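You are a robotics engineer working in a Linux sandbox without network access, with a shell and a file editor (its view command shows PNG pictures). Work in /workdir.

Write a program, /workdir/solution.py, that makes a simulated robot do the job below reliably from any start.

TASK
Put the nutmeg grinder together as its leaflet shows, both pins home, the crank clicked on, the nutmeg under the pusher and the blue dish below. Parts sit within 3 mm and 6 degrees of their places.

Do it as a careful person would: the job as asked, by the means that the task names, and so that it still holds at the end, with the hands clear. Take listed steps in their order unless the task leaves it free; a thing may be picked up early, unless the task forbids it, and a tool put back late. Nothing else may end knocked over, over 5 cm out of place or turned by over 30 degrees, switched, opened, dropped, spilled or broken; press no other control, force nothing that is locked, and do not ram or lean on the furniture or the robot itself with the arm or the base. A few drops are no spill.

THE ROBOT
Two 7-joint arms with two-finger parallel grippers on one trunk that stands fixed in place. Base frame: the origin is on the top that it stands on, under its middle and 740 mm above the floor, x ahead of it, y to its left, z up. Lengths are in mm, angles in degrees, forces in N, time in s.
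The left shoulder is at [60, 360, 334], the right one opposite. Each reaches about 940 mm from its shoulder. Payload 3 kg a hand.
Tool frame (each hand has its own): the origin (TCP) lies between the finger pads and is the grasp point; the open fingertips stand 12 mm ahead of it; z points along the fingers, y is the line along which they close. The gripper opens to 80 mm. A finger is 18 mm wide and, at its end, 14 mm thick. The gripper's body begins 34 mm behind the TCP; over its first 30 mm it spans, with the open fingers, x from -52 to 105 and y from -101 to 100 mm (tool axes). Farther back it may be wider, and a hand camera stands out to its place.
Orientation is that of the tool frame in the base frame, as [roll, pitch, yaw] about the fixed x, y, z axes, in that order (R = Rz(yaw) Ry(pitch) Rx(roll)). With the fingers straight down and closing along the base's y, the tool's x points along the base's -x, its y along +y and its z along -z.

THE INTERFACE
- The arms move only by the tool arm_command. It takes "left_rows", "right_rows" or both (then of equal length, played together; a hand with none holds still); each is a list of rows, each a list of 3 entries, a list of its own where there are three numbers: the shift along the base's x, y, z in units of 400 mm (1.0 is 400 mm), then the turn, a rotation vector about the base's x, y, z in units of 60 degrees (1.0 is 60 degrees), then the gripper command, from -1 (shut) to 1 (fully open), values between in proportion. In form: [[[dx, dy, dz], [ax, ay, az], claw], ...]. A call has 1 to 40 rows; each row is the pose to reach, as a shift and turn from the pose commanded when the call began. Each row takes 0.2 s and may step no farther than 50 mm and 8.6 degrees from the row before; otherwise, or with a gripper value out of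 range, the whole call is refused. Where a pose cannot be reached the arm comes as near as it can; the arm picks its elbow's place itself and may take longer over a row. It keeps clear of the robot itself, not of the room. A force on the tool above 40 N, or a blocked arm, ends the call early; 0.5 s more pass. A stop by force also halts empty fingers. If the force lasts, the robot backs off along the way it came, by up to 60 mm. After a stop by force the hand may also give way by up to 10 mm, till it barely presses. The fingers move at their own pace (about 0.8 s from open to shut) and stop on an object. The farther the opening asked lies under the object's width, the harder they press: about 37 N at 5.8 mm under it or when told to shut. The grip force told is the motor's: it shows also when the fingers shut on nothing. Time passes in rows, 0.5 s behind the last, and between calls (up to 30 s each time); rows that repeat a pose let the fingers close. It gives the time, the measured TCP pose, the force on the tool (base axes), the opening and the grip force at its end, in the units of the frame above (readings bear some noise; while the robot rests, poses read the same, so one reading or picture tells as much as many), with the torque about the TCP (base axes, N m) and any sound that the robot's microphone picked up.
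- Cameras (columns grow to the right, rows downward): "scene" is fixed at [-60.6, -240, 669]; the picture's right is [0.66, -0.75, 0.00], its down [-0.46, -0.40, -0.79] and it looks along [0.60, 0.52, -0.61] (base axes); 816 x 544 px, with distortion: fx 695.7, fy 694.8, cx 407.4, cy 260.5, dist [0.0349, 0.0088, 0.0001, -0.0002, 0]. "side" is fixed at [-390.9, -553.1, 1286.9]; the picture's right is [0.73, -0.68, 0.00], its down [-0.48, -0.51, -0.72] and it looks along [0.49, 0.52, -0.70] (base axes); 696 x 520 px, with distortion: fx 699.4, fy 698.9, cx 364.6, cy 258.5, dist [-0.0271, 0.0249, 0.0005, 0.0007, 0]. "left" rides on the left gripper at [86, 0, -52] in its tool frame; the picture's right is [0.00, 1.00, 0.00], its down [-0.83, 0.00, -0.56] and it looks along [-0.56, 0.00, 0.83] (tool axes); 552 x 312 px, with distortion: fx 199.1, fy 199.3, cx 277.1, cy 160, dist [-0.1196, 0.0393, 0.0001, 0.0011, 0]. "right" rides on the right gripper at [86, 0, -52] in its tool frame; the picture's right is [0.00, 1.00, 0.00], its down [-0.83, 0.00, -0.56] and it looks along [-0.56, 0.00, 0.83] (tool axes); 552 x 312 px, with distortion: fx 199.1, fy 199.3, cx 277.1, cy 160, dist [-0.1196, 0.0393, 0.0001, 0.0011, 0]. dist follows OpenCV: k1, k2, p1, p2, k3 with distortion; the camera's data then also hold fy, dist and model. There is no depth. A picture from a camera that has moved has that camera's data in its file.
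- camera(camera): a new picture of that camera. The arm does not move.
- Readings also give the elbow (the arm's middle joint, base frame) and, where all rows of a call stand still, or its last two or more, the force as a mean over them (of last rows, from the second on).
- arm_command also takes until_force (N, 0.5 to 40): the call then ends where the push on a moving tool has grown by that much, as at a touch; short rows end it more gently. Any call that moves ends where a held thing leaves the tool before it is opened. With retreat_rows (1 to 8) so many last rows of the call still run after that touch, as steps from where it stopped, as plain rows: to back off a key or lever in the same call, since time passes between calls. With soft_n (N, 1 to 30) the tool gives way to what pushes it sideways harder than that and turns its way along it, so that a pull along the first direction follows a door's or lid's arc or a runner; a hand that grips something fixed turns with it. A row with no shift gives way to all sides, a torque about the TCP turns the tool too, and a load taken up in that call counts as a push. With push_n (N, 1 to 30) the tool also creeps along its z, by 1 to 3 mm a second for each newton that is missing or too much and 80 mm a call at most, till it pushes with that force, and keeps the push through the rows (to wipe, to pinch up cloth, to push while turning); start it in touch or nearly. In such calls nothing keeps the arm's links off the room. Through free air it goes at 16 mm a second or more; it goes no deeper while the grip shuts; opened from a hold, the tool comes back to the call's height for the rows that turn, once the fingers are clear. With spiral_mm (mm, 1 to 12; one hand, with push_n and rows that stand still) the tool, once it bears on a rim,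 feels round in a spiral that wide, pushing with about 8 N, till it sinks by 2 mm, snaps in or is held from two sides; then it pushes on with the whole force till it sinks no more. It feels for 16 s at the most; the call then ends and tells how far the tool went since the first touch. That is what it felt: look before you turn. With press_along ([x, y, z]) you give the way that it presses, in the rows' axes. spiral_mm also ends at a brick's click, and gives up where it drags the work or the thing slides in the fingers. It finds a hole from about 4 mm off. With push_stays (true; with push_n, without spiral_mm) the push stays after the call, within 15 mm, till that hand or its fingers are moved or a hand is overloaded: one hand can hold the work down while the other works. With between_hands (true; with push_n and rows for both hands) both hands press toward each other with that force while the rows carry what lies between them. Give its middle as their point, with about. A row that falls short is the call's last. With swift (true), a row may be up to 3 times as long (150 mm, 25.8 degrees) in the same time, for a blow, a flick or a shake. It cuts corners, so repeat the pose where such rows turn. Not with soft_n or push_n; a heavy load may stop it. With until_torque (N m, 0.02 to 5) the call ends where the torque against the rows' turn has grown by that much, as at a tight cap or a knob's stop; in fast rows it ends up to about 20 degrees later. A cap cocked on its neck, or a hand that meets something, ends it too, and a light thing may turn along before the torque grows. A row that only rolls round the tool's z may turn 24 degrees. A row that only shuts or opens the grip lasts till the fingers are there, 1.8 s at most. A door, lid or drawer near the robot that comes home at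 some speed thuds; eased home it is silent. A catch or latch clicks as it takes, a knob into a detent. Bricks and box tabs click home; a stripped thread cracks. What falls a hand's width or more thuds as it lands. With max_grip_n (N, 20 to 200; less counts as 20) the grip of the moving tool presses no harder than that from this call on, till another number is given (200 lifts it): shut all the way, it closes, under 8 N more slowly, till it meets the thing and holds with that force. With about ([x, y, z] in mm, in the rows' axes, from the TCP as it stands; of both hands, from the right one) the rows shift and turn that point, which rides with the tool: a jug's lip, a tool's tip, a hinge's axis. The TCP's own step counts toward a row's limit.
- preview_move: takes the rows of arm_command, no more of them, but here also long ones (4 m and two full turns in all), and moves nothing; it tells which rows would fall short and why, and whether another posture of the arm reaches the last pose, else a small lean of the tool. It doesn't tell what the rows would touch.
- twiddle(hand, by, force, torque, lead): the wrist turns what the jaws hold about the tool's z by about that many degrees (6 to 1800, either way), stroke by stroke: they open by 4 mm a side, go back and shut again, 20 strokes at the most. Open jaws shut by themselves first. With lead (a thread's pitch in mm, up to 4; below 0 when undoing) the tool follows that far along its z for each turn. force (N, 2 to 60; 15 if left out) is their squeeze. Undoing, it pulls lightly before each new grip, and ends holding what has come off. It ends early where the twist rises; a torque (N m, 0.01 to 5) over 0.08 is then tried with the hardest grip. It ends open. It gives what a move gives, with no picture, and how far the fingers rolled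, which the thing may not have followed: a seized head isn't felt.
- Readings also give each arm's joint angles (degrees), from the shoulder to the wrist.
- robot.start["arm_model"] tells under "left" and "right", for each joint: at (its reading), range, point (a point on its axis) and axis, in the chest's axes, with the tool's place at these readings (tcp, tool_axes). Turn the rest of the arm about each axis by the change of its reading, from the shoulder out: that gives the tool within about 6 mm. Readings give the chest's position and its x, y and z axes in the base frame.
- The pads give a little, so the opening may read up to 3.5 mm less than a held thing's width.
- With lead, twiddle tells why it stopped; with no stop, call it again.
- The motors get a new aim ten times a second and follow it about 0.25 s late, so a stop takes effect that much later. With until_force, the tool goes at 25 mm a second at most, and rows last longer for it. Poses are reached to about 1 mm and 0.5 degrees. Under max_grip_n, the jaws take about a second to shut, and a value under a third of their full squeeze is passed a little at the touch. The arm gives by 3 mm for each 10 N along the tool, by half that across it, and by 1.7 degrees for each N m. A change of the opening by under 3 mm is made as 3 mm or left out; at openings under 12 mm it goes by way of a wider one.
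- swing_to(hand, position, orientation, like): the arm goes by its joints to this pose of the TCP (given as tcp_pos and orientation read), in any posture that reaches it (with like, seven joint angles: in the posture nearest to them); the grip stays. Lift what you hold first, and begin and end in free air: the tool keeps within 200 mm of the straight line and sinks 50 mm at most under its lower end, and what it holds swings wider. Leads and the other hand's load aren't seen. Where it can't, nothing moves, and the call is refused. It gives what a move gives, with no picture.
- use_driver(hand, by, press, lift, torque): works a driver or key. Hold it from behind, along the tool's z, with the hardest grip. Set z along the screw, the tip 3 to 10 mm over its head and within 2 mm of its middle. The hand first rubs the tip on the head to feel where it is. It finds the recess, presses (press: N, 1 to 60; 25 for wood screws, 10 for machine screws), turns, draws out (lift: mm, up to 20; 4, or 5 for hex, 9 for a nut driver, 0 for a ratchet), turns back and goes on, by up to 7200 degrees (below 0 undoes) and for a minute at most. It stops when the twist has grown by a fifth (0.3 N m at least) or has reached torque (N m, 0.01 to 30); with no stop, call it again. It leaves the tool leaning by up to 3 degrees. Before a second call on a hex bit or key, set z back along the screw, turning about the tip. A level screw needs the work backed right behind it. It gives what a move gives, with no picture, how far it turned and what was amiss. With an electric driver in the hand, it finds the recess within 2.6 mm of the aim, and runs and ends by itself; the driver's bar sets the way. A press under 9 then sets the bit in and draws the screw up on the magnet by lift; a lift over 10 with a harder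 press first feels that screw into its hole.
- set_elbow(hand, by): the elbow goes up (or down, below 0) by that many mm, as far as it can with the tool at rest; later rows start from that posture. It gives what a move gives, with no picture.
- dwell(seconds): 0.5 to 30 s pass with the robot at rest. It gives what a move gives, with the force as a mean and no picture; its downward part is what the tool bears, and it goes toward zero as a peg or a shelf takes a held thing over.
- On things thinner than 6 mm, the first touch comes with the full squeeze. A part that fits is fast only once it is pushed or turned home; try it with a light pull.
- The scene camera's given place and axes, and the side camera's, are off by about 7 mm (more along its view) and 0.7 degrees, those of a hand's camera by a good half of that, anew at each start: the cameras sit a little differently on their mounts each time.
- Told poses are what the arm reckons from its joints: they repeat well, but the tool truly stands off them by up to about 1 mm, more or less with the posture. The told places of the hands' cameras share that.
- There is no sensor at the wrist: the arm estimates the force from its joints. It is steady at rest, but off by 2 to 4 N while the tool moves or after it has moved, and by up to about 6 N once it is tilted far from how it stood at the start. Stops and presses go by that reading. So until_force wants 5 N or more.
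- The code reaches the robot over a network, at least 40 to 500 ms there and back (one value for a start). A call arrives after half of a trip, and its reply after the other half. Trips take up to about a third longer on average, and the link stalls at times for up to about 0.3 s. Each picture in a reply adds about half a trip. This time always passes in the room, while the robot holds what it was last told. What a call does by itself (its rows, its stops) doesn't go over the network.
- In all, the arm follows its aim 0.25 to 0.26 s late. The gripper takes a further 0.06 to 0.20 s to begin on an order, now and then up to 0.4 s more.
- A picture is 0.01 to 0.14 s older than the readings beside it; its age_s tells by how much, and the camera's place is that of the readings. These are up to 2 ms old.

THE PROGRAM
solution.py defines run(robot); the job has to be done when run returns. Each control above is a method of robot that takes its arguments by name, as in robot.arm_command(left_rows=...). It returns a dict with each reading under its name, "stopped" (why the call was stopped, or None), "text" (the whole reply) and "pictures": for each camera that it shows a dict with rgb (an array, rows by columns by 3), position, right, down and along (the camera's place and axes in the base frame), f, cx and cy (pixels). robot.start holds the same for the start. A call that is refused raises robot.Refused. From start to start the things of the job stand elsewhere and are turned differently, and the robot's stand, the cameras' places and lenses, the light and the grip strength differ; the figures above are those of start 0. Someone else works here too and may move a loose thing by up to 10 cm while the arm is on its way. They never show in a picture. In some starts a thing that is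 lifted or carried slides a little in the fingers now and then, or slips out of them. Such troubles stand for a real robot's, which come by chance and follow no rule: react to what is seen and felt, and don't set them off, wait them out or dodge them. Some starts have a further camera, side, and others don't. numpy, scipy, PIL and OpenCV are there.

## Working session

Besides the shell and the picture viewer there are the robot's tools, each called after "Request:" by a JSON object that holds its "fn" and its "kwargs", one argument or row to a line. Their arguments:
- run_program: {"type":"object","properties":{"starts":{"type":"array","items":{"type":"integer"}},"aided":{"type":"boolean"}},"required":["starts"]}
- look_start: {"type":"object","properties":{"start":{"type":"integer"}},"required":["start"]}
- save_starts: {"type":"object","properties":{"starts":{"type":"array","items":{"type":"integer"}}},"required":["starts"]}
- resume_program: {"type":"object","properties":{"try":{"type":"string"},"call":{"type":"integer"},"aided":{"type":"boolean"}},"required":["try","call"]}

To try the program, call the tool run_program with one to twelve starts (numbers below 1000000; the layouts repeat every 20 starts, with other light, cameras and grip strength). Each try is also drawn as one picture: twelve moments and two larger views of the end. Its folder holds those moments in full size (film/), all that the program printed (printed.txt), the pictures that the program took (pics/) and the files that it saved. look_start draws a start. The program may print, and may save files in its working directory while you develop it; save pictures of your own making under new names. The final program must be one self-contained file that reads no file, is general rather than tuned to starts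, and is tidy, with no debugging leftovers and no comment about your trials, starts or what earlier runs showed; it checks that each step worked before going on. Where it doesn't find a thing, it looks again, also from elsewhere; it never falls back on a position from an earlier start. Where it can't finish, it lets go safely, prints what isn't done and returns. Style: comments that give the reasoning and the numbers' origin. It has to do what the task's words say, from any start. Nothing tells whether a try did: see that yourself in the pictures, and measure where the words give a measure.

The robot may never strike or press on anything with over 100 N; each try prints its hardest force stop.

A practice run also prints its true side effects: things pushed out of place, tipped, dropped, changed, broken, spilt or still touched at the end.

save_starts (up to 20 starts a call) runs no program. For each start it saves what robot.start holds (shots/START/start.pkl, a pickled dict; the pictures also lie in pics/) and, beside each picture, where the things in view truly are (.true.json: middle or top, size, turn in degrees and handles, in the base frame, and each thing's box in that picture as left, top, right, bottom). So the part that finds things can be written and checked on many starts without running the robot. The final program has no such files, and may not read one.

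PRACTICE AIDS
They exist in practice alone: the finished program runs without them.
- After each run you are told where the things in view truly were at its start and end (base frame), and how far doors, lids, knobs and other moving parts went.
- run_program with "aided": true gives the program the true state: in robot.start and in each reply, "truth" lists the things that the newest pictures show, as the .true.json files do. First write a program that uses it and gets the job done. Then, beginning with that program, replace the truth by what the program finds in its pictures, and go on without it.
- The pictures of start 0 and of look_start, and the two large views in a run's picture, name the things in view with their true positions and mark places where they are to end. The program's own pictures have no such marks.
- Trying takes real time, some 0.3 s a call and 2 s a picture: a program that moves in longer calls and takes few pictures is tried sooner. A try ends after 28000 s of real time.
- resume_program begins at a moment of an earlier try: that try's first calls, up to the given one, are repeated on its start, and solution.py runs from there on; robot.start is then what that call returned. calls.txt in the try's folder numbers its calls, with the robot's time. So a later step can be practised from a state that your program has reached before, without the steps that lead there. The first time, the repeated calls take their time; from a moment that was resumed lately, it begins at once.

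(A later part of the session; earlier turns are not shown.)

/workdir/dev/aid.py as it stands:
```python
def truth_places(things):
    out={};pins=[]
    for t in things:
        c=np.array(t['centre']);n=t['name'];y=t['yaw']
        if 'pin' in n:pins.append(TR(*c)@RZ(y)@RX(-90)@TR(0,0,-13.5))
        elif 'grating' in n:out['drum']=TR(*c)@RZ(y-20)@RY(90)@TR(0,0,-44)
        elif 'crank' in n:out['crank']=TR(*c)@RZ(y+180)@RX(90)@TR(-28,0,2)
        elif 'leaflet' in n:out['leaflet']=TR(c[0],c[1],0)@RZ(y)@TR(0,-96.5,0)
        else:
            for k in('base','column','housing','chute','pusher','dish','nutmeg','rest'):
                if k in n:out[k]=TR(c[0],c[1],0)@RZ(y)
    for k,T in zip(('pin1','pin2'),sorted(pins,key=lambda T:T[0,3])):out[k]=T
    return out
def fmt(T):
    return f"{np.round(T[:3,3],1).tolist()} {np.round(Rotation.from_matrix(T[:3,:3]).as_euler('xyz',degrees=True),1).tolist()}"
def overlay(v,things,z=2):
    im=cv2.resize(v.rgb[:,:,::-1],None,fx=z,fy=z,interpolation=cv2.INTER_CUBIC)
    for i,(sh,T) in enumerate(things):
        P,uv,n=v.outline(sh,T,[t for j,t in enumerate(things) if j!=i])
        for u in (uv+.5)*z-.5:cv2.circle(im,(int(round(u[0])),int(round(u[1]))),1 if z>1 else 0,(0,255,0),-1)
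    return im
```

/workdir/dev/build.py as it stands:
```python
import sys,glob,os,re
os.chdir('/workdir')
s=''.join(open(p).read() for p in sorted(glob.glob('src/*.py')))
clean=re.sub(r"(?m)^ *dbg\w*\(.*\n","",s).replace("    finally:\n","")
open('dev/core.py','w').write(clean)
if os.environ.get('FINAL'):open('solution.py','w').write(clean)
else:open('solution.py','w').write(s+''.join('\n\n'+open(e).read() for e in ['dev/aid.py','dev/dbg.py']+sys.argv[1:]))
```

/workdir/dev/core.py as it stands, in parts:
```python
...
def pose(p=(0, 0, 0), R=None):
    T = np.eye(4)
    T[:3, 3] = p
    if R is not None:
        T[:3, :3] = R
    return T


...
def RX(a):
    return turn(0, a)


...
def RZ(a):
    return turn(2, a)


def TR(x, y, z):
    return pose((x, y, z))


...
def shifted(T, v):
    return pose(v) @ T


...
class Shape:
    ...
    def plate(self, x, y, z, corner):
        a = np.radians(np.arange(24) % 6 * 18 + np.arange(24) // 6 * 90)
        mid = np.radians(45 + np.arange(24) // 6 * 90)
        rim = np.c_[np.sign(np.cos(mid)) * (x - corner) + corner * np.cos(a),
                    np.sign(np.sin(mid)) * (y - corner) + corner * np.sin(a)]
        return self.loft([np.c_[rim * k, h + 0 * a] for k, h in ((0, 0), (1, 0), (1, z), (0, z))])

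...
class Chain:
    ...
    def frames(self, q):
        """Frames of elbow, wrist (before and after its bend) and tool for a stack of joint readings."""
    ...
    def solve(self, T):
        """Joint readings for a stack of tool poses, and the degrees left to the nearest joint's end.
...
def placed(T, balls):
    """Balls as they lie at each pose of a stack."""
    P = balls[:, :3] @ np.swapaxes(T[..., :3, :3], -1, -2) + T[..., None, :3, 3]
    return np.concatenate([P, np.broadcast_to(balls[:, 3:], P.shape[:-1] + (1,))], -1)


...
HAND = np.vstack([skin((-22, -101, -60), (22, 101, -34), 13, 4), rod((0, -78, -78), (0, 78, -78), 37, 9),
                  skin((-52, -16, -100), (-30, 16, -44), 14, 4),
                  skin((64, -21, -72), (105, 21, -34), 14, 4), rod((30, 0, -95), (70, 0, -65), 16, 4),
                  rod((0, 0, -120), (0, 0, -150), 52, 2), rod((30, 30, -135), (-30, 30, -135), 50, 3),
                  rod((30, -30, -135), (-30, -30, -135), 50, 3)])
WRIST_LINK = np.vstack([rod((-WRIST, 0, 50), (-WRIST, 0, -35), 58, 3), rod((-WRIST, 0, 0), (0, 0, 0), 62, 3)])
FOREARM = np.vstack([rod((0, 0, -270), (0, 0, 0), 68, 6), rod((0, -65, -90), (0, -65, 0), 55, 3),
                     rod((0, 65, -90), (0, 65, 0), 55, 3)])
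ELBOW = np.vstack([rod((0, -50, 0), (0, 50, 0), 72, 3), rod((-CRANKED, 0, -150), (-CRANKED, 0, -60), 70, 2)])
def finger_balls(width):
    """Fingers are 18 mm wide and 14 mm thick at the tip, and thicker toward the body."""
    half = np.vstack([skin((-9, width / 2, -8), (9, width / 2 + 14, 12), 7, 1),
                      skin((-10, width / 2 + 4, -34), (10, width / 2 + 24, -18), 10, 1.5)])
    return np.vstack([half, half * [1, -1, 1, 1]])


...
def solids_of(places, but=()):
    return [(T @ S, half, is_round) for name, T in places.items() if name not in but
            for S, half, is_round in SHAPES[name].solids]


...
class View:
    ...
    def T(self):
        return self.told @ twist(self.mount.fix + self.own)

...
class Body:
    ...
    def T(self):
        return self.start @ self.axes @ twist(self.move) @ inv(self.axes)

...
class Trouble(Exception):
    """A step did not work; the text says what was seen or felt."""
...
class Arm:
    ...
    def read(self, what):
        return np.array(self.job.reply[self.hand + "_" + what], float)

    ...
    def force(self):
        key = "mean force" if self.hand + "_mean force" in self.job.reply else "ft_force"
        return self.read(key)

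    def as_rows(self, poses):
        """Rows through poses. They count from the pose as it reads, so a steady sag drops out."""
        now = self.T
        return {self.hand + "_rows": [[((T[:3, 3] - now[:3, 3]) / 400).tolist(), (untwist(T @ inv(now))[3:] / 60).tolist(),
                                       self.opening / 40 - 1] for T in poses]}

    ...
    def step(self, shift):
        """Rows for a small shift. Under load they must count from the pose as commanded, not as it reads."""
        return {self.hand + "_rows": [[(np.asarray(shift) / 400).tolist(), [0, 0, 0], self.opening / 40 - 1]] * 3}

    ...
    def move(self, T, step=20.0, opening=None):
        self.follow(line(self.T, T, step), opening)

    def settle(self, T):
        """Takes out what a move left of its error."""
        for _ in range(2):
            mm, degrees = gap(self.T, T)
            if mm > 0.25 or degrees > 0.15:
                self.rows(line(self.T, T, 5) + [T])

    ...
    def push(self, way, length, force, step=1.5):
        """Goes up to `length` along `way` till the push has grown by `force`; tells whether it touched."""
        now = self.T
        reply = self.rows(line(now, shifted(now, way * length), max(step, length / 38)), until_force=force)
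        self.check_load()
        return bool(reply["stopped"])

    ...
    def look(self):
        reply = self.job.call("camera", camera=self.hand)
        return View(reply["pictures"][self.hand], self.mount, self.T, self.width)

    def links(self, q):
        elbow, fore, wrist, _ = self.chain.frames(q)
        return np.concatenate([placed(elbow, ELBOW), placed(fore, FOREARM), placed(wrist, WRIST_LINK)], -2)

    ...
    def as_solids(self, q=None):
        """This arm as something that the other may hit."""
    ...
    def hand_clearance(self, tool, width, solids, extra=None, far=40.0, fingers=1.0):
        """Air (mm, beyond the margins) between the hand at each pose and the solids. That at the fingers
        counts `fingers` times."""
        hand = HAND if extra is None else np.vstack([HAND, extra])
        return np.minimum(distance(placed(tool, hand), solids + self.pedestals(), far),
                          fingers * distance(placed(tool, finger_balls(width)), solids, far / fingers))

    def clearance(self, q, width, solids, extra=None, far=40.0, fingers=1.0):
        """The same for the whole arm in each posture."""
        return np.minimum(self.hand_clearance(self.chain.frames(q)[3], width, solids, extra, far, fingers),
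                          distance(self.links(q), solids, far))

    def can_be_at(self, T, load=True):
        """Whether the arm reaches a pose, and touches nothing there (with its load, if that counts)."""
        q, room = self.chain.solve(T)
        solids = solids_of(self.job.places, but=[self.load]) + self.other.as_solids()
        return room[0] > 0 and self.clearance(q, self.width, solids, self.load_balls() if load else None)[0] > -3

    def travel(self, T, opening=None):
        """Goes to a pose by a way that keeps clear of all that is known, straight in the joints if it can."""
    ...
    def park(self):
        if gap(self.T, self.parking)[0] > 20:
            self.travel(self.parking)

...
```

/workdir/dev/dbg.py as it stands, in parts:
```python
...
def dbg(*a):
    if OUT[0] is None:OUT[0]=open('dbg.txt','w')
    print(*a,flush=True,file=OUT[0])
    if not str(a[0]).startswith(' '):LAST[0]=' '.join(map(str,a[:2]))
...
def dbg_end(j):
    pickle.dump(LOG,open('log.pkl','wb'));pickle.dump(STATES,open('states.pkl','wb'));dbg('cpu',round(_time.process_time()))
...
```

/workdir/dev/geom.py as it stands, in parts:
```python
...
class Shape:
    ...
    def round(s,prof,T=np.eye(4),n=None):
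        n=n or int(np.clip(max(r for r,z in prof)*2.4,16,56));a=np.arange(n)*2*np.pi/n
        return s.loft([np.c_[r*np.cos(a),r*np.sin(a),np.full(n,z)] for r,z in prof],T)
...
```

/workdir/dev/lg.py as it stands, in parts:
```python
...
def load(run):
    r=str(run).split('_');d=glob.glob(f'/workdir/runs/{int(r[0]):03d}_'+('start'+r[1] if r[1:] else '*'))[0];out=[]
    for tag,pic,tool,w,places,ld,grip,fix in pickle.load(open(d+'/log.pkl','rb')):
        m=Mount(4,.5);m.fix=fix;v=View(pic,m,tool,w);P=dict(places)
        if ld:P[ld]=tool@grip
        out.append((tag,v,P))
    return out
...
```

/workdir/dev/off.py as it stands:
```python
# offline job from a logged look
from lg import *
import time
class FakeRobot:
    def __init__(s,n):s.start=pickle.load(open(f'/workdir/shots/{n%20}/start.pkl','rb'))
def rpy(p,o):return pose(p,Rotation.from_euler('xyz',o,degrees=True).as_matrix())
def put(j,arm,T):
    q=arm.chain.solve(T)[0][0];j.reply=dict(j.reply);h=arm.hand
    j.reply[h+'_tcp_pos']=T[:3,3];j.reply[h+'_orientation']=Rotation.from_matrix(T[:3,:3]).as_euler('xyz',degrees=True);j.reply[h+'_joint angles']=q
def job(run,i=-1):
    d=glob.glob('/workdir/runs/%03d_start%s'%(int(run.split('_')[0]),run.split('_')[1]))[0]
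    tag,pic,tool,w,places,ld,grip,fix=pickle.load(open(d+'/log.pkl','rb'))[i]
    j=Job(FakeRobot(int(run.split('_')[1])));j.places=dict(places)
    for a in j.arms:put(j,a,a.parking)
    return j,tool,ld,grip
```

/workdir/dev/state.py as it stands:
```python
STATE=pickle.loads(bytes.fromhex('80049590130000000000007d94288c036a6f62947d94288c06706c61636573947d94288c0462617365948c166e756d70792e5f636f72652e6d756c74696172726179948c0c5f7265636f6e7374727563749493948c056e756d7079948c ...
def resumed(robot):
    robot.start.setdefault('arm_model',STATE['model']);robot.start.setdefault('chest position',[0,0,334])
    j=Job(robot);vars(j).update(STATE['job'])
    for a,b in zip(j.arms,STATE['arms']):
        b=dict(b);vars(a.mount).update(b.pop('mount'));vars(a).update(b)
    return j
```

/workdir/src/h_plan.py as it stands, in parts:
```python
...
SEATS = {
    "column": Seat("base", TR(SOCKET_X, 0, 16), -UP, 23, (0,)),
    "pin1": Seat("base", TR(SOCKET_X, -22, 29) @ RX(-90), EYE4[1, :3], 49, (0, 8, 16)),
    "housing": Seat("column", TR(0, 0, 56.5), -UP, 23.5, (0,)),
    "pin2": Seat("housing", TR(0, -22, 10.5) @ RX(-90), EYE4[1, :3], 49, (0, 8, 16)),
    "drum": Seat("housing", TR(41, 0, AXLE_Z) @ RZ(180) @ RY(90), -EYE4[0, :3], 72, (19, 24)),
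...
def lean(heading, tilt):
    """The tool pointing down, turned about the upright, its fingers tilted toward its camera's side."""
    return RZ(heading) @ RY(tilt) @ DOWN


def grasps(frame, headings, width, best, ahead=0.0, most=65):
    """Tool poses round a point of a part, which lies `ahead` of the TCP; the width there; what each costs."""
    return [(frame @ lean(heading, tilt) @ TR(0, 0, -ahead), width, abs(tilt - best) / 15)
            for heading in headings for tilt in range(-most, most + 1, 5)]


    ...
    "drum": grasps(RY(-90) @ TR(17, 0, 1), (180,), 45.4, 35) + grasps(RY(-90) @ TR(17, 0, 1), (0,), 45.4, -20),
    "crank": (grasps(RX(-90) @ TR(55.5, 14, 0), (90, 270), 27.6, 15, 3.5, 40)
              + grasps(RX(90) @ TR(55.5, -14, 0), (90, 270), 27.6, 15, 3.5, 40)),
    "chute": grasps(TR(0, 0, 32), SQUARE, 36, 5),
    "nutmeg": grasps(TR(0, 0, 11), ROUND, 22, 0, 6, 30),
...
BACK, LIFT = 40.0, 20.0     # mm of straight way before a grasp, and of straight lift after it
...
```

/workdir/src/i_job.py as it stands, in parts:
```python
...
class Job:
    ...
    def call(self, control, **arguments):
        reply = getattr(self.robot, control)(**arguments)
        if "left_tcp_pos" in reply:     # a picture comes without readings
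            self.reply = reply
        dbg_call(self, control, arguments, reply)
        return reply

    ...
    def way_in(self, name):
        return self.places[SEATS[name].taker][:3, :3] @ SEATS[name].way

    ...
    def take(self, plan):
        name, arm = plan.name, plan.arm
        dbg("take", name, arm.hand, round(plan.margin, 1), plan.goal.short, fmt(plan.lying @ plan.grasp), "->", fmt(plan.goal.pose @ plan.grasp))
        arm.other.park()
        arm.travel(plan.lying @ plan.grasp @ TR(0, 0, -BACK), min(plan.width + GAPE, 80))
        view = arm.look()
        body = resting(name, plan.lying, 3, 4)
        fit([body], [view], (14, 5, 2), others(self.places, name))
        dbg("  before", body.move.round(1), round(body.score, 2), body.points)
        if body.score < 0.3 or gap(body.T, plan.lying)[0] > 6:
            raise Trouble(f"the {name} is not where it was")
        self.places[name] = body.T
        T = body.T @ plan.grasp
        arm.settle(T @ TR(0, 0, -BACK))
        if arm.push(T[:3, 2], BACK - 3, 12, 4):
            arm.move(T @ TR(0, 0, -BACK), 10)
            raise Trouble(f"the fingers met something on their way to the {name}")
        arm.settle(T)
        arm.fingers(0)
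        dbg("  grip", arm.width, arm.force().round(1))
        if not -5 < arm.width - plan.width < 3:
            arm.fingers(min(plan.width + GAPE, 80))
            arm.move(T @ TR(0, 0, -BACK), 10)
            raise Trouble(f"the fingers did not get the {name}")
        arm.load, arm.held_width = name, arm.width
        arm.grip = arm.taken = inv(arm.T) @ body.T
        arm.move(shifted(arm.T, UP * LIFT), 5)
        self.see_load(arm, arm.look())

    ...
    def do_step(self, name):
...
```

```bash
cd /workdir
python3 - <<'E'
p='src/h_plan.py';s=open(p).read()
old=s[s.index('    "crank": (grasps(RX(-90)'):s.index('    "chute": grasps(')]
s=s.replace(old,'''    # The crank is taken by its ball, with one finger's side against its arm (15.2 mm wide). Without that
    # backing it would turn in the fingers, and sit askew, when it is pressed on.
    "crank": [(RX(-90 * up) @ TR(55.5, up * (9.3 / np.cos(a) + 7.6 * np.tan(abs(a))), 0) @ lean(heading, np.degrees(a))
               @ TR(0, 0, -3.5), 27.6, abs(a - 0.2) * 4)
              for up in (1, -1) for heading in (90, 270) for a in np.radians(range(-40, 41, 5))],
''')
open(p,'w').write(s)
p='src/i_job.py';s=open(p).read()
s=s.replace('''        T = body.T @ plan.grasp
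        arm.settle(T @ TR(0, 0, -BACK))
        if arm.push(T[:3, 2], BACK - 3, 12, 4):
            arm.move(T @ TR(0, 0, -BACK), 10)
            raise Trouble(f"the fingers met something on their way to the {name}")
        arm.settle(T)
''','''        T = body.T @ plan.grasp
        # The fingers come down 3 mm beside the crank's arm, and only then move up to it.
        above = shifted(T, -3 * body.T[:3, 2] * (name == "crank")) @ TR(0, 0, -BACK)
        arm.settle(above)
        if arm.push(T[:3, 2], BACK - 3, 12, 4):
            arm.move(above, 10)
            raise Trouble(f"the fingers met something on their way to the {name}")
        arm.settle(T)
''').replace('''            arm.move(T @ TR(0, 0, -BACK), 10)
            raise Trouble(f"the fingers did not''','''            arm.move(above, 10)
            raise Trouble(f"the fingers did not''')
open(p,'w').write(s)
E
grep -n "" runs/033_start5/dbg.txt | grep -B6 "take crank" | cut -c1-150; sed -n '338,346p' runs/033_start5/calls.txt
cat > dev/e.py <<'E'
def tr(j,arm):
    arm.look()
    dbg('    T',[(t['name'][-6:],t['centre'],t['yaw']) for t in TRUTH['now'] or [] if any(k in t['name'] for k in('crank','grating','housing'))])
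def click(j,A):
        B=A.other;way=j.way_in('crank');tr(j,A)
        f0,g0,m0=A.force(),B.force(),A.read('moment');P={a:a.T[:3,3] for a in j.arms};H=j.places['housing']
        for _ in range(20):
            r=j.call('arm_command',**A.step(way),**B.step(-way))
            dbg(((A.force()-f0)@H[:3,:3]).round(1),((B.force()-g0)@H[:3,:3]).round(1),((A.read('moment')-m0)@H[:3,:3]).round(2),fmt(inv(H)@A.T@A.grip),((B.T[:3,3]-P[B])@H[:3,:3]).round(1))
            if _%4==3:tr(j,A)
            if 'snap' in r['text'] or (f0-A.force())@way>28:break
        tr(j,A)
        ease=0.2*(f0-A.force())@way+.5
        j.call("arm_command", **A.step(-way * ease), **B.step(way * ease))
        B.move(shifted(B.T, way * 25), 4)
        return 'snap' in r['text']
def run(robot):
    j=resumed(robot);L,R=j.arms;L.opening=30;L.load=R.load=None;R.opening=R.width
    j.built=['base','column','pin1','housing','pin2','drum'];Job.click=click
    try:
        for n in list(SEATS)[5:]:j.do_step(n)
        L.park();R.park()
    except Trouble as t:print(t)
    finally:dbg_end(j)
E
```

```text
367:     truth-mine column [ 1.6 -3.2  0.1]
368:  part housing [-1.3 -0.2 -0.1 -0.5 -0.   0.2] 0.57 119
369:     truth-mine housing [-0.3 -0.5  0.8]
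370:  part drum [ 0.9  0.3 -0.  -0.   0.5 -0.2] 0.64 127
371:     truth-mine drum [-0.2 -0.8 -0.6]
372:done drum [1.  0.6] 500.7
373:take crank right 8.0 0 [234.2, 255.6, 17.5] [-180.0, -5.0, -0.9] -> [331.7, 398.7, 128.1] [179.8, -4.7, 17.1]
338 497.4 s arm_command
339 500.7 s arm_command
340 500.8 s camera
341 504.4 s arm_command
342 505.6 s arm_command
343 509.6 s arm_command
344 513.6 s arm_command
345 516.4 s arm_command
346 516.4 s camera
```

```bash
cd /workdir; python3 dev/res.py 33_5 340 left; python3 dev/build.py dev/state.py dev/e.py; python3 - <<'E'
import pickle
exec(open('/workdir/dev/state.py').read());print([a['mount']['fix'].round(1) for a in STATE['arms']])
E
grep '^cal' runs/033_start5/dbg.txt | tail -1 | cut -c1-150
```

```text
[array([ 4.6,  3.2,  5.8, -0.3,  0.1, -0.2]), array([ 5. , -2.1, -2.4, -0.2,  0.3,  0. ])]
cal [array([ 4.58,  3.2 ,  5.75, -0.27,  0.07, -0.19]), array([ 5.03, -2.06, -2.36, -0.21,  0.28,  0.03])] {'base': 0.67, 'dish': 0.51, 'chute': 0.63,
```

Request:
{"fn": "resume_program", "kwargs": {
  "try": "033_start5",
  "call": 340,
  "aided": true
}}

```text
start 5: the program ran to its end; ended at 568 s after 51 calls; force stops 0; side effects: none; picture: runs/036_start5/film.png
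truly, at the start (base frame, mm): iron grinder base middle [465.0, 355.0, 20.0], turned 2.0 degrees; square column middle [209.0, 343.0, 40.0], turned 177.0 degrees; lock pin middle [382.0, 156.0, 19.0], turned -2.0 degrees; grinder housing middle [313.0, 404.0, 47.0], turned -64.0 degrees; lock pin middle [432.0, 155.0, 19.0], turned -2.0 degrees; grating drum middle [507.0, 167.0, 39.0], turned -161.0 degrees; feed chute middle [325.0, 322.0, 21.0], turned 75.0 degrees; round nutmeg middle [532.0, 270.0, 11.0], turned 108.0 degrees; wooden pusher middle [588.0, 416.0, 30.0], turned -3.0 degrees; blue catch dish middle [625.0, 311.0, 12.0], turned -129.0 degrees; red grinder crank middle [246.0, 227.0, 14.0], turned -91.0 degrees; grinder leaflet middle [398.0, 576.0, 133.0], turned 2.0 degrees; drum rest middle [447.0, 169.0, 11.0], turned -2.0 degrees
truly, at the end (base frame, mm): iron grinder base middle [444.0, 374.0, 20.0], turned 17.0 degrees; square column middle [411.0, 365.0, 56.0], turned 16.0 degrees; lock pin middle [414.0, 355.0, 29.0], turned 15.0 degrees; grinder housing middle [410.0, 364.0, 119.0], turned 16.0 degrees; lock pin middle [415.0, 356.0, 83.0], turned 17.0 degrees; grating drum middle [410.0, 363.0, 124.0], turned 106.0 degrees; feed chute middle [325.0, 322.0, 21.0], turned 75.0 degrees; round nutmeg middle [532.0, 270.0, 11.0], turned 108.0 degrees; wooden pusher middle [588.0, 416.0, 30.0], turned -3.0 degrees; blue catch dish middle [625.0, 311.0, 12.0], turned -129.0 degrees; red grinder crank middle [362.0, 345.0, 97.0], turned 105.0 degrees; grinder leaflet middle [398.0, 576.0, 133.0], turned 2.0 degrees; drum rest middle [447.0, 169.0, 11.0], turned -2.0 degrees
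the right arm finds no clear way
```

```bash
cd /workdir; grep -v '  load\|  grinder\|  part\|truth-mine\|\[look' runs/036_start5/dbg.txt | cut -c1-200
```

```text
take crank right 7.3 0 [238.2, 255.5, 17.5] [-180.0, -5.0, -0.9] -> [336.7, 400.9, 128.7] [-179.7, -4.7, 17.0]
  before [-0.5 -0.7  0.  -0.   0.  -0. ] 0.52 194
  grip 26.7 [ 1.6  0.5 -0.4]
  peck 0 False 0.1 [-0.4  0.2] [-1.1 -1.1  1.4]
    T [('ousing', [409.0, 364.0, 119.0], 17.0), ('g drum', [410.0, 364.0, 124.0], -48.0), (' crank', [352.0, 375.0, 124.0], -73.0)]
[-1.2  0.9  0.1] [ 1.2 -0.4 -0.2] [-0.03  0.02 -0.05] [-52.2, 0.2, 52.6] [90.2, 0.2, 89.5] [0.1 0.1 0.1]
[-1.8  0.9  0.2] [3.3 0.2 0.4] [-0.07  0.03 -0.12] [-52.3, 1.2, 52.2] [90.2, 0.3, 89.4] [-0.6 -0.2  0.4]
[-4.8  1.2 -0.8] [ 6.1 -0.7 -0.5] [-0.05  0.01 -0.3 ] [-52.3, 1.6, 52.1] [90.3, 0.3, 89.2] [-1.1  0.   0.7]
[-5.6  2.1 -1.2] [ 6.7 -1.1 -2.5] [-0.04  0.07 -0.35] [-52.5, 1.6, 52.1] [90.4, 0.2, 89.2] [-1.5  0.2  0.8]
    T [('ousing', [409.0, 364.0, 119.0], 17.0), ('g drum', [409.0, 364.0, 124.0], -79.0), (' crank', [351.0, 376.0, 124.0], -74.0)]
[-8.   1.5 -2. ] [ 7.6 -0.4  0.2] [ 0.02  0.   -0.43] [-52.2, 2.2, 52.3] [90.5, 0.2, 89.0] [-2.1  0.7  0.7]
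   # 384 heard: snap
[-10.4   2.   -1.6] [ 8.7 -0.  -0.1] [-0.05  0.11 -0.3 ] [-51.6, 2.0, 52.1] [90.5, 0.2, 88.9] [-2.4 -0.1  0.8]
    T [('ousing', [409.0, 364.0, 119.0], 17.0), ('g drum', [408.0, 363.0, 124.0], -93.0), (' crank', [351.0, 376.0, 124.0], -75.0)]
done crank [0.8 0.2] 567.5
take chute left 4.8 0 [325.4, 322.2, 32.0] [180.0, -55.0, 75.1] -> [411.9, 363.2, 185.1] [-179.6, -54.6, -73.9]
cpu 5
```

```bash
cd /workdir; cat > dev/e.py <<'E'
def run(robot):
    j=resumed(robot);L,R=j.arms
    dbg(j.reply['text'])
    def parts(a):
        e,f,w,t=a.chain.frames(a.read('joint angles'))
        return dict(el=placed(e,ELBOW),fo=placed(f,FOREARM),wr=placed(w,WRIST_LINK),ha=placed(t,HAND),fi=placed(t,finger_balls(30)))
    A,B=parts(L),parts(R)
    for a in A:dbg(a,[(b,round((np.linalg.norm(A[a][:,None,:3]-B[b][None,:,:3],axis=2)-A[a][:,None,3]-B[b][None,:,3]).min())) for b in B])
    for a in j.arms:dbg(a.read('joint angles'),a.chain.solve(a.T)[0][0].round())
    for c in('scene','left','right'):robot.camera(camera=c)
    dbg_end(j)
E
python3 dev/res.py 33_2 357 right; python3 dev/build.py dev/state.py dev/e.py
```

```text
(no output)
```

Request:
{"fn": "resume_program", "kwargs": {
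  "try": "033_start2",
  "call": 357,
  "aided": true
}}

```text
start 2: the program ran to its end; ended at 563 s after 3 calls; force stops 0; side effects: grater crank is still touched; picture: runs/037_start2/film.png
truly, at the start (base frame, mm): iron grinder base middle [365.0, 346.0, 20.0], turned 139.0 degrees; square column middle [198.0, 375.0, 40.0], turned -179.0 degrees; lock pin middle [412.0, 158.0, 19.0], turned 2.0 degrees; grinder housing middle [173.0, 231.0, 47.0], turned -96.0 degrees; lock pin middle [462.0, 159.0, 19.0], turned 2.0 degrees; grating drum middle [537.0, 176.0, 39.0], turned -158.0 degrees; feed chute middle [638.0, 117.0, 21.0], turned -89.0 degrees; round nutmeg middle [170.0, 134.0, 11.0], turned 114.0 degrees; wooden pusher middle [689.0, 405.0, 30.0], turned -67.0 degrees; blue catch dish middle [618.0, 364.0, 12.0], turned -168.0 degrees; red grinder crank middle [263.0, 152.0, 14.0], turned -89.0 degrees; grinder leaflet middle [452.0, 560.0, 133.0], turned 0.0 degrees; drum rest middle [477.0, 174.0, 11.0], turned 2.0 degrees
truly, at the end (base frame, mm): iron grinder base middle [367.0, 327.0, 20.0], turned 0.0 degrees; square column middle [333.0, 327.0, 56.0], turned -180.0 degrees; lock pin middle [333.0, 318.0, 83.0], turned -1.0 degrees; grinder housing middle [331.0, 327.0, 119.0], turned 0.0 degrees; lock pin middle [333.0, 317.0, 29.0], turned 0.0 degrees; grating drum middle [330.0, 327.0, 124.0], turned -78.0 degrees; feed chute middle [638.0, 117.0, 21.0], turned -89.0 degrees; round nutmeg middle [170.0, 134.0, 11.0], turned 114.0 degrees; wooden pusher middle [689.0, 405.0, 30.0], turned -67.0 degrees; blue catch dish middle [618.0, 364.0, 12.0], turned -168.0 degrees; red grinder crank middle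 [253.0, 354.0, 124.0], turned -89.0 degrees; grinder leaflet middle [452.0, 560.0, 133.0], turned 0.0 degrees; drum rest middle [477.0, 175.0, 11.0], turned 2.0 degrees
```

```bash
cd /workdir; cut -c1-200 runs/037_start2/dbg.txt; ls runs/037_start2/pics
```

```text
time: 562.7
left_tcp_pos: [500.5, 350.2, 270.7]
left_orientation: [155.9, -18.3, -129.8]
left_ft_force: [-0.1, 0.0, 0.7]
left_moment: [0.24, -0.13, -0.09]
left_width: 29.7
left_gripper_force: 0.0
left_joint angles: [8.3, 4.0, -6.5, 120.5, -1.0, 85.4, 48.3]
left_elbow: [164.0, 354.0, 643.1]
right_tcp_pos: [240.4, 382.0, 128.0]
right_orientation: [-179.0, 9.4, 0.6]
right_ft_force: [1.7, 0.5, 1.1]
right_moment: [-0.08, 0.23, 0.11]
right_width: 26.6
right_gripper_force: 35.1
right_joint angles: [65.6, 55.5, 14.0, 64.4, -2.5, 62.7, -105.5]
right_elbow: [167.8, -72.9, 447.1]
left joints allow a turn about the tool's z of: [30.0, -70.0]
chest position: [0.0, -0.1, 333.9]
chest axes: [[1.0, -0.0001, 0.0], [0.0001, 1.0, 0.0], [0.0, 0.0, 1.0]]
stops so far: 1
stopped in row 9 (left hand): the arm was blocked (arm near the other arm); the commanded pose is now the measured one
el [('el', 267), ('fo', 69), ('wr', 120), ('ha', 165), ('fi', 303)]
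fo [('el', 323), ('fo', 136), ('wr', 122), ('ha', 210), ('fi', 360)]
wr [('el', 401), ('fo', 164), ('wr', 160), ('ha', 215), ('fi', 347)]
ha [('el', 365), ('fo', 69), ('wr', 102), ('ha', 120), ('fi', 257)]
fi [('el', 461), ('fo', 130), ('wr', 142), ('ha', 129), ('fi', 241)]
[  8.3   4.   -6.5 120.5  -1.   85.4  48.3] [  2.   4.  -0. 121.  -1.  85.  49.]
[  65.6   55.5   14.    64.4   -2.5   62.7 -105.5] [  74.   55.    0.   64.   10.   63. -111.]
cpu 1
403_scene.json
403_scene.png
404_left.json
404_left.png
405_right.json
405_right.png
```

```bash
cd /workdir; cat > dev/e.py <<'E'
def run(robot):
    j=Job(robot);j.places={};L,R=j.arms
    R.travel(R.parking);L.move(shifted(L.T,[0,-60,40]));L.travel(L.parking)
    rng=np.random.default_rng(1);out=[]
    while len(out)<900:
        c=np.array([rng.uniform(300,560),rng.uniform(150,400),130]);Ts=[];qs=[]
        for a in j.arms:
            T=pose(c+rng.normal(size=3)*[70,70,30])@lean(rng.uniform(0,360),rng.uniform(0,50))@RZ(rng.uniform(0,360))
            q,room=a.chain.solve(T)
            if room[0]<3 or a.hand_clearance(T[None],30,[])[0]<0:break
            Ts.append(T);qs.append(q[0])
        else:
            d=L.clearance(qs[0][None],30,R.as_solids(qs[1]),far=200)[0]
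            def balls(a,q):
                t=a.chain.frames(q)[3];return np.vstack([a.links(q),placed(t,HAND),placed(t,finger_balls(30))])
            A,B=balls(L,qs[0]),balls(R,qs[1]);d=(np.linalg.norm(A[:,None,:3]-B[None,:,:3],axis=2)-A[:,None,3]-B[None,:,3]).min()
            if not -25<d<90:continue
            rows={}
            for a,T,q in zip(j.arms,Ts,qs):
                a.opening=30;rows.update(a.as_rows(list(a.chain.frames(np.linspace(a.read('joint angles'),q,6)[1:-1])[3])+[T]))
            try:t=robot.preview_move(**rows)['text']
            except robot.Refused as e:t='REFUSED '+str(e)
            out.append((Ts,qs,d,t))
    pickle.dump(out,open('prev.pkl','wb'))
E
python3 dev/build.py dev/e.py
```

```text
(no output)
```

Request:
{"fn": "run_program", "kwargs": {
  "starts": [2],
  "aided": true
}}

```text
start 2: the program ran to its end; ended at 225 s after 905 calls; force stops 0; side effects: none; picture: runs/038_start2/film.png
truly, at the start (base frame, mm): iron grinder base middle [365.0, 346.0, 20.0], turned 139.0 degrees; square column middle [198.0, 375.0, 40.0], turned -179.0 degrees; lock pin middle [412.0, 158.0, 19.0], turned 2.0 degrees; grinder housing middle [173.0, 231.0, 47.0], turned -96.0 degrees; lock pin middle [462.0, 159.0, 19.0], turned 2.0 degrees; grating drum middle [537.0, 176.0, 39.0], turned -158.0 degrees; feed chute middle [638.0, 117.0, 21.0], turned -89.0 degrees; round nutmeg middle [170.0, 134.0, 11.0], turned 114.0 degrees; wooden pusher middle [689.0, 405.0, 30.0], turned -67.0 degrees; blue catch dish middle [618.0, 364.0, 12.0], turned -168.0 degrees; red grinder crank middle [263.0, 152.0, 14.0], turned -89.0 degrees; grinder leaflet middle [452.0, 560.0, 133.0], turned 0.0 degrees; drum rest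 middle [477.0, 174.0, 11.0], turned 2.0 degrees
truly, at the end (base frame, mm): iron grinder base middle [365.0, 346.0, 20.0], turned 139.0 degrees; square column middle [198.0, 375.0, 40.0], turned -179.0 degrees; lock pin middle [412.0, 158.0, 19.0], turned 2.0 degrees; grinder housing middle [173.0, 231.0, 47.0], turned -96.0 degrees; lock pin middle [462.0, 159.0, 19.0], turned 2.0 degrees; grating drum middle [537.0, 176.0, 39.0], turned -158.0 degrees; feed chute middle [638.0, 117.0, 21.0], turned -89.0 degrees; round nutmeg middle [170.0, 134.0, 11.0], turned 114.0 degrees; wooden pusher middle [689.0, 405.0, 30.0], turned -67.0 degrees; blue catch dish middle [618.0, 364.0, 12.0], turned -168.0 degrees; red grinder crank middle [263.0, 152.0, 14.0], turned -89.0 degrees; grinder leaflet middle [452.0, 560.0, 133.0], turned 0.0 degrees
```

```bash
cd /workdir; python3 - <<'E'
import pickle,re,collections,numpy as np
o=pickle.load(open('runs/038_start2/prev.pkl','rb'))
C=collections.defaultdict(list)
for Ts,qs,d,t in o:C[re.sub(r'[-\d.]+','#',t)[:330]].append(d)
for k,v in sorted(C.items(),key=lambda x:-len(x[1]))[:8]:print(len(v),np.percentile(v,[0,10,50,90,100]).round(),repr(k))
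E
```

```text
411 [-25. -19.   4.  53.  88.] 'every row is in reach'
56 [-24. -22.   2.  47.  73.] 'left hand would fall short: row # (row #: the arm would meet the other arm; short by # mm and # degrees; another posture of the arm reaches the last pose)'
55 [-24. -22.   6.  57.  88.] 'left hand would fall short: row #, # (row #: the arm would meet the other arm; short by # mm and # degrees; another posture of the arm reaches the last pose)'
41 [-25. -14.  -2.  55.  81.] "right hand would fall short: row #, # (row #: the arm would meet the robot's body; short by # mm and # degrees; another posture of the arm reaches the last pose)"
28 [-24. -22. -10.  23.  70.] 'left hand would fall short: row # (row #: the arm would meet the other arm; short by # mm and # degrees; another posture of the arm reaches the last pose)\nright hand would fall short: row # (row #: the arm would meet the other arm; short by # mm and # degrees; another posture of the arm reaches the last pose)'
25 [-24. -16.  -2.  32.  65.] 'left hand would fall short: row #, # (row #: the arm would meet the other arm; short by # mm and # degrees; another posture of the arm reaches the last pose)\nright hand would fall short: row #, # (row #: the arm would meet the other arm; short by # mm and # degrees; another posture of the arm reaches the last pose)'
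25 [-24. -23.  -8.  25.  45.] 'left hand would fall short: row #, # (row #: the arm would meet the other arm; short by # mm and # degrees; another posture of the arm reaches the last pose)\nright hand would fall short: row # (row #: the arm would meet the other arm; short by # mm and # degrees; another posture of the arm reaches the last pose)'
24 [-23. -21.  11.  50.  56.] 'right hand would fall short: row # (row #: joint # at its end (# is at the shoulder); short by # mm and # degrees; another posture of the arm reaches the last pose)'
```

```bash
cd /workdir; cat > dev/t20.py <<'E'
from lg import *
import json
from PIL import Image
st=pickle.load(open('/workdir/shots/2/start.pkl','rb'))
from off import *
j=Job(FakeRobot(2));L,R=j.arms
qs=[np.array([8.3,4.0,-6.5,120.5,-1.0,85.4,48.3]),np.array([65.6,55.5,14.0,64.4,-2.5,62.7,-105.5])]
for a,q in zip(j.arms,qs):print([f[:3,3].round() for f in a.chain.frames(q)])
E
cd dev; python3 t20.py; cd ..; python3 -c "
import cv2
a=cv2.imread('runs/037_start2/pics/403_scene.png');b=cv2.imread('runs/037_start2/pics/404_left.png');import numpy as np
b=cv2.resize(b,None,fx=544/312,fy=544/312);cv2.imwrite('pics/a.png',np.hstack([a,b]))"
```

```text
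[array([164., 354., 643.]), array([527., 344., 494.]), array([527., 344., 494.]), array([501., 350., 271.])]
[array([168., -73., 447.]), array([252., 293., 335.]), array([252., 293., 335.]), array([241., 382., 128.])]
```

View /workdir/pics/a.png

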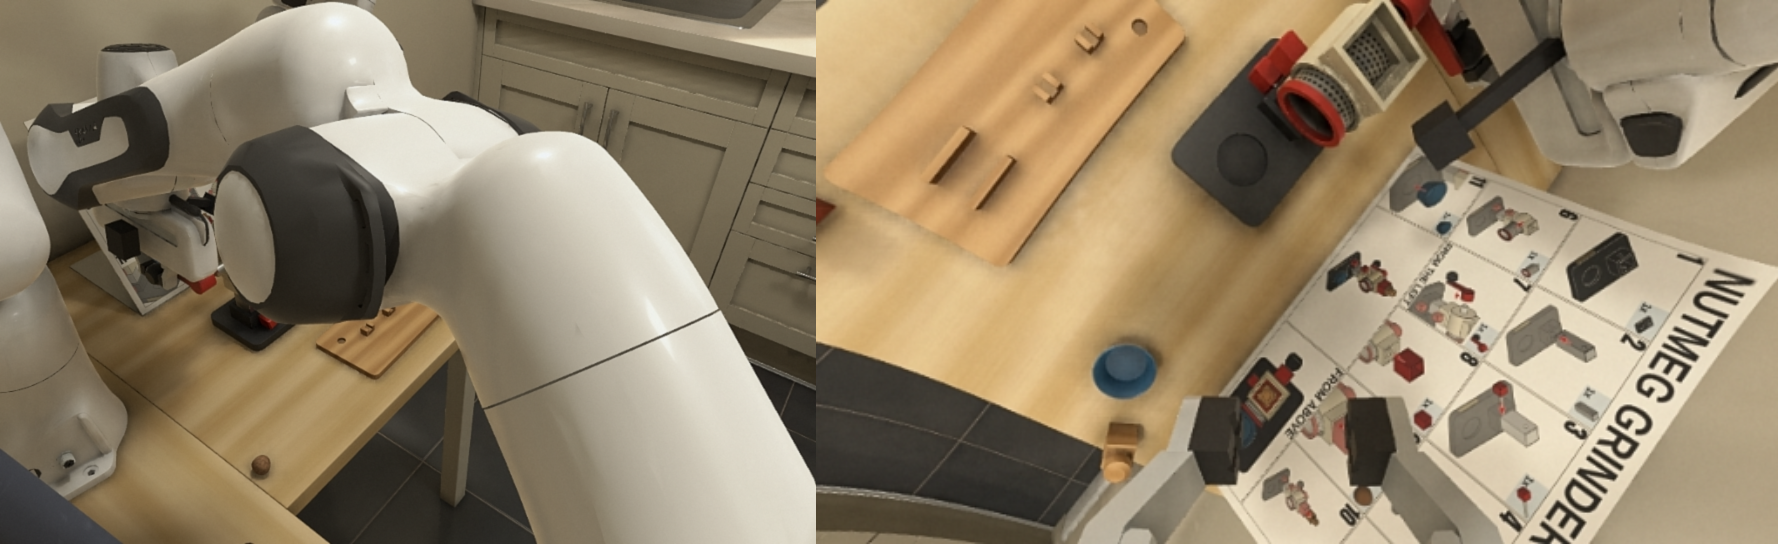

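```bash
cd /workdir; cat > dev/e.py <<'E'
def run(robot):
    j=Job(robot);j.places={'leaflet':TR(452,464,0),'housing':TR(173,231,0)};L,R=j.arms
    R.travel(R.parking);L.move(shifted(L.T,[0,-60,40]));L.travel(L.parking)
    rng=np.random.default_rng(1);out=[]
    def rnd(a,c,s,z):
        while 1:
            p=c+rng.normal(size=3)*s;p[2]=max(p[2],z)
            T=pose(p)@lean(rng.uniform(0,360),rng.uniform(0,45))@RZ(rng.uniform(0,360));q,room=a.chain.solve(T)
            if room[0]>3 and a.hand_clearance(T[None],30,[])[0]>0:return T,q[0]
    def balls(a,q):
        t=a.chain.frames(q)[3];return np.vstack([a.links(q),placed(t,HAND),placed(t,finger_balls(30))])
    try:
      for A in(R,L):
        B=A.other;B.park();n=0
        while n<14:
            T,q=rnd(A,np.array([350,300,140]),[80,50,5],135)
            if not A.can_be_at(T) or A.clearance(q[None],80,solids_of(j.places))[0]<20:continue
            try:A.travel(T,30)
            except Trouble as e:dbg(e);continue
            n+=1;m=0;qa=A.read('joint angles');BA=balls(A,qa);B.opening=30
            for _ in range(400):
                S,qb=rnd(B,T[:3,3]+[40,0,0],[80,60,30],100);BB=balls(B,qb)
                d=(np.linalg.norm(BA[:,None,:3]-BB[None,:,:3],axis=2)-BA[:,None,3]-BB[None,:,3]).min()
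                if d>60:continue
                qs=np.linspace(B.read('joint angles'),qb,41)[1:]
                try:t=robot.preview_move(**B.as_rows(list(B.chain.frames(qs)[3])))['text']
                except robot.Refused as e:t='REFUSED '+str(e)
                out.append((A.hand,qa,qs,t));m+=1
                if m==30:break
        A.park()
    finally:pickle.dump(out,open('prev.pkl','wb'))
E
python3 dev/build.py dev/e.py
```

```text
(no output)
```

Request:
{"fn": "run_program", "kwargs": {
  "starts": [2],
  "aided": true
}}

```text
start 2: the program ran to its end; ended at 341 s after 933 calls; force stops 0; side effects: none; picture: runs/039_start2/film.png
truly, at the start (base frame, mm): iron grinder base middle [365.0, 346.0, 20.0], turned 139.0 degrees; square column middle [198.0, 375.0, 40.0], turned -179.0 degrees; lock pin middle [412.0, 158.0, 19.0], turned 2.0 degrees; grinder housing middle [173.0, 231.0, 47.0], turned -96.0 degrees; lock pin middle [462.0, 159.0, 19.0], turned 2.0 degrees; grating drum middle [537.0, 176.0, 39.0], turned -158.0 degrees; feed chute middle [638.0, 117.0, 21.0], turned -89.0 degrees; round nutmeg middle [170.0, 134.0, 11.0], turned 114.0 degrees; wooden pusher middle [689.0, 405.0, 30.0], turned -67.0 degrees; blue catch dish middle [618.0, 364.0, 12.0], turned -168.0 degrees; red grinder crank middle [263.0, 152.0, 14.0], turned -89.0 degrees; grinder leaflet middle [452.0, 560.0, 133.0], turned 0.0 degrees; drum rest middle [477.0, 174.0, 11.0], turned 2.0 degrees
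truly, at the end (base frame, mm): iron grinder base middle [365.0, 346.0, 20.0], turned 139.0 degrees; square column middle [198.0, 375.0, 40.0], turned -179.0 degrees; lock pin middle [412.0, 158.0, 19.0], turned 2.0 degrees; grinder housing middle [173.0, 231.0, 47.0], turned -96.0 degrees; lock pin middle [462.0, 159.0, 19.0], turned 2.0 degrees; grating drum middle [537.0, 176.0, 39.0], turned -158.0 degrees; feed chute middle [638.0, 117.0, 21.0], turned -89.0 degrees; round nutmeg middle [170.0, 134.0, 11.0], turned 114.0 degrees; wooden pusher middle [689.0, 405.0, 30.0], turned -67.0 degrees; blue catch dish middle [618.0, 364.0, 12.0], turned -168.0 degrees; red grinder crank middle [263.0, 152.0, 14.0], turned -89.0 degrees; grinder leaflet middle [452.0, 560.0, 133.0], turned 0.0 degrees
```

```bash
cd /workdir; cat runs/039_start2/dbg.txt | cut -c1-200 | grep -v elbow; python3 - <<'E'
import pickle,re,collections,numpy as np
o=pickle.load(open('runs/039_start2/prev.pkl','rb'))
C=collections.defaultdict(list)
for h,qa,qs,t in o:C[re.sub(r'(#, )+','',re.sub(r'[-\d.]+','#',t))[:130]].append(t)
for k,v in sorted(C.items(),key=lambda x:-len(x[1]))[:8]:print(len(v),repr(v[0][:400]))
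E
```

```text
301 'right hand would fall short: row 30, 31, 32, 33, 34, 35, 36, 37, 38, 39, 40 (row 30: the arm would meet the other arm; short by 14.0 mm and 1.0 degrees; no clear posture reaches the last pose from here)'
279 'left hand would fall short: row 15, 16, 17, 18, 19, 20, 21, 22, 23, 24, 25, 26, 27, 28, 29, 30, 31, 32, 33, 34, 35, 36, 37, 38, 39, 40 (row 15: the arm would meet the other arm; short by 7.0 mm and 5.0 degrees; no clear posture reaches the last pose from here)'
139 'every row is in reach'
67 'left hand would fall short: row 17, 18, 19, 20, 21, 22, 23, 24, 25, 26, 27, 28, 29, 30, 31, 32, 33, 34, 35, 36, 37, 38, 39, 40 (row 17: the arm would meet the other arm; short by 11.0 mm and 3.0 degrees; another posture of the arm reaches the last pose)'
26 'right hand would fall short: row 31, 32, 33, 34, 35, 36, 37, 38, 39, 40 (row 31: the arm would meet the other arm; short by 3.0 mm and 78.0 degrees; another posture of the arm reaches the last pose)'
11 'right hand would fall short: row 26, 27, 28, 29, 30, 31, 32, 33, 34, 35, 36, 37, 38, 39, 40 (row 26: joint 7 at its end (1 is at the shoulder); short by 2.0 mm and 46.0 degrees; no clear posture reaches the last pose from here; it does with the tool turned by [12.0, 5.0, 8.0] degrees about the base axes)'
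6 'right hand would fall short: row 29, 30, 31, 32, 33, 34, 35, 36, 37, 38, 39, 40 (row 29: joint 7 at its end (1 is at the shoulder); short by 3.0 mm and 69.0 degrees; another posture of the arm reaches the last pose)'
3 "right hand would fall short: row 28, 29, 30, 31, 32, 33, 34, 35, 36, 37, 38, 39, 40 (row 28: the arm would meet the robot's body; short by 3.0 mm and 66.0 degrees; no clear posture reaches the last pose from here; it does with the tool turned by [30.0, -5.0, 2.0] degrees about the base axes)"
```

```bash
cd /workdir/dev; cat > t21.py <<'E'
from off import *
import re
j=Job(FakeRobot(2));L,R=j.arms
o=pickle.load(open('/workdir/runs/039_start2/prev.pkl','rb'))
def skel(a,q):
    e,f,w,t=a.chain.frames(q);S=np.broadcast_to(a.chain.shoulder,e[...,:3,3].shape)
    p=lambda T,x,y,z:(T@TR(x,y,z))[...,:3,3]
    return dict(ped=(S*[1,1,0],S),up=(S,p(e,-82.5,0,0)),el=(p(e,0,-40,0),p(e,0,40,0)),fo=(p(f,0,0,-384),p(f,0,0,0)),wr=(p(w,-88,0,40),p(w,-88,0,100)),ha=(p(t,0,-70,-70),p(t,0,70,-70)),cam=(p(t,86,0,-52),p(t,86,0,-53)),fi=(p(t,0,0,-30),p(t,0,0,0)))
def segd(a,b):
    t=np.linspace(0,1,25)[:,None];A=a[0][...,None,:]*(1-t)+a[1][...,None,:]*t;B=b[0]*(1-t)+b[1]*t
    return np.linalg.norm(A[...,:,None,:]-B,axis=-1).min((-1,-2))
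D=[];ok=[];names=None;first=[]
for h,qa,qs,t in o:
    A=L if h=='left' else R;B=A.other
    m=re.search(r'\(row (\d+): the arm would meet the other arm; short by ([\d.]+) mm and ([\d.]+)',t)
    if not m and 'every' not in t:continue
    if m and float(m[3])>12:continue
    n=int(m[1])-1 if m else 40
    sa,sb=skel(A,qa),skel(B,qs);names=[(x,y) for x in sb for y in sa]
    d=np.stack([segd(sb[x],sa[y]) for x,y in names],1)
    if h=='left':d=d.reshape(-1,8,8).transpose(0,2,1).reshape(-1,64)   # (left part,right part)
    ok.append(d[:max(n-1,1)])
    if m:D.append(d[n]);first.append(h)
pickle.dump((names,D,ok,first),open('armarm.pkl','wb'))
OK=np.array([k.min(0) for k in ok]);D=np.array(D)
lo=np.percentile(OK,3,axis=0)
print('3rd percentile of passed distance (rows left part, cols right part)',list(sa));print(lo.reshape(8,8).round())
print(OK.min(0).reshape(8,8).round())
w=(D-lo).argmin(1)
for k in np.argsort(-np.bincount(w,minlength=64))[:14]:print(names[k],(w==k).sum(),np.percentile(D[w==k,k],[10,50,90]).round())
E
python3 t21.py
```

```text
3rd percentile of passed distance (rows left part, cols right part) ['ped', 'up', 'el', 'fo', 'wr', 'ha', 'cam', 'fi']
[[720. 509. 433. 250. 239. 213. 187. 238.]
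 [713. 457. 407. 243. 230. 239. 223. 290.]
 [709. 424. 403. 298. 362. 419. 446. 474.]
 [596. 460. 409. 136. 122. 141. 156. 197.]
 [595. 526. 442. 167. 114.  76.  85. 116.]
 [596. 516. 439. 139.  74.  33.  67.  62.]
 [561. 510. 439. 118.  69.  39.  79.  80.]
 [638. 575. 498. 176. 107.  65.  82.  73.]]
[[720. 501. 427. 239. 207. 192. 187. 238.]
 [707. 434. 392. 199. 213. 237. 223. 290.]
 [655. 376. 343. 173. 209. 304. 338. 344.]
 [596. 372. 300.  97.  86. 103. 118. 140.]
 [595. 411. 332. 129.  94.  44.  36.  72.]
 [591. 390. 316.  99.  37.   3.  23.  18.]
 [560. 395. 319.  84.  18.   5.   9.   9.]
 [627. 452. 371. 147.  85.  24.  29.  26.]]
('ped', 'ped') 247 [720. 720. 720.]
('wr', 'wr') 23 [ 88. 101. 112.]
('fo', 'fi') 22 [171. 184. 193.]
('fo', 'cam') 21 [121. 134. 147.]
('wr', 'fo') 16 [121. 149. 161.]
('ha', 'fo') 16 [105. 127. 135.]
('wr', 'ha') 15 [43. 62. 72.]
('fi', 'fo') 13 [147. 160. 172.]
('cam', 'wr') 13 [37. 56. 64.]
('ha', 'fi') 12 [27. 39. 53.]
('fi', 'wr') 12 [ 88. 101. 106.]
('fo', 'ha') 12 [116. 130. 141.]
('ha', 'cam') 10 [16. 48. 59.]
('wr', 'cam') 10 [24. 56. 69.]
```

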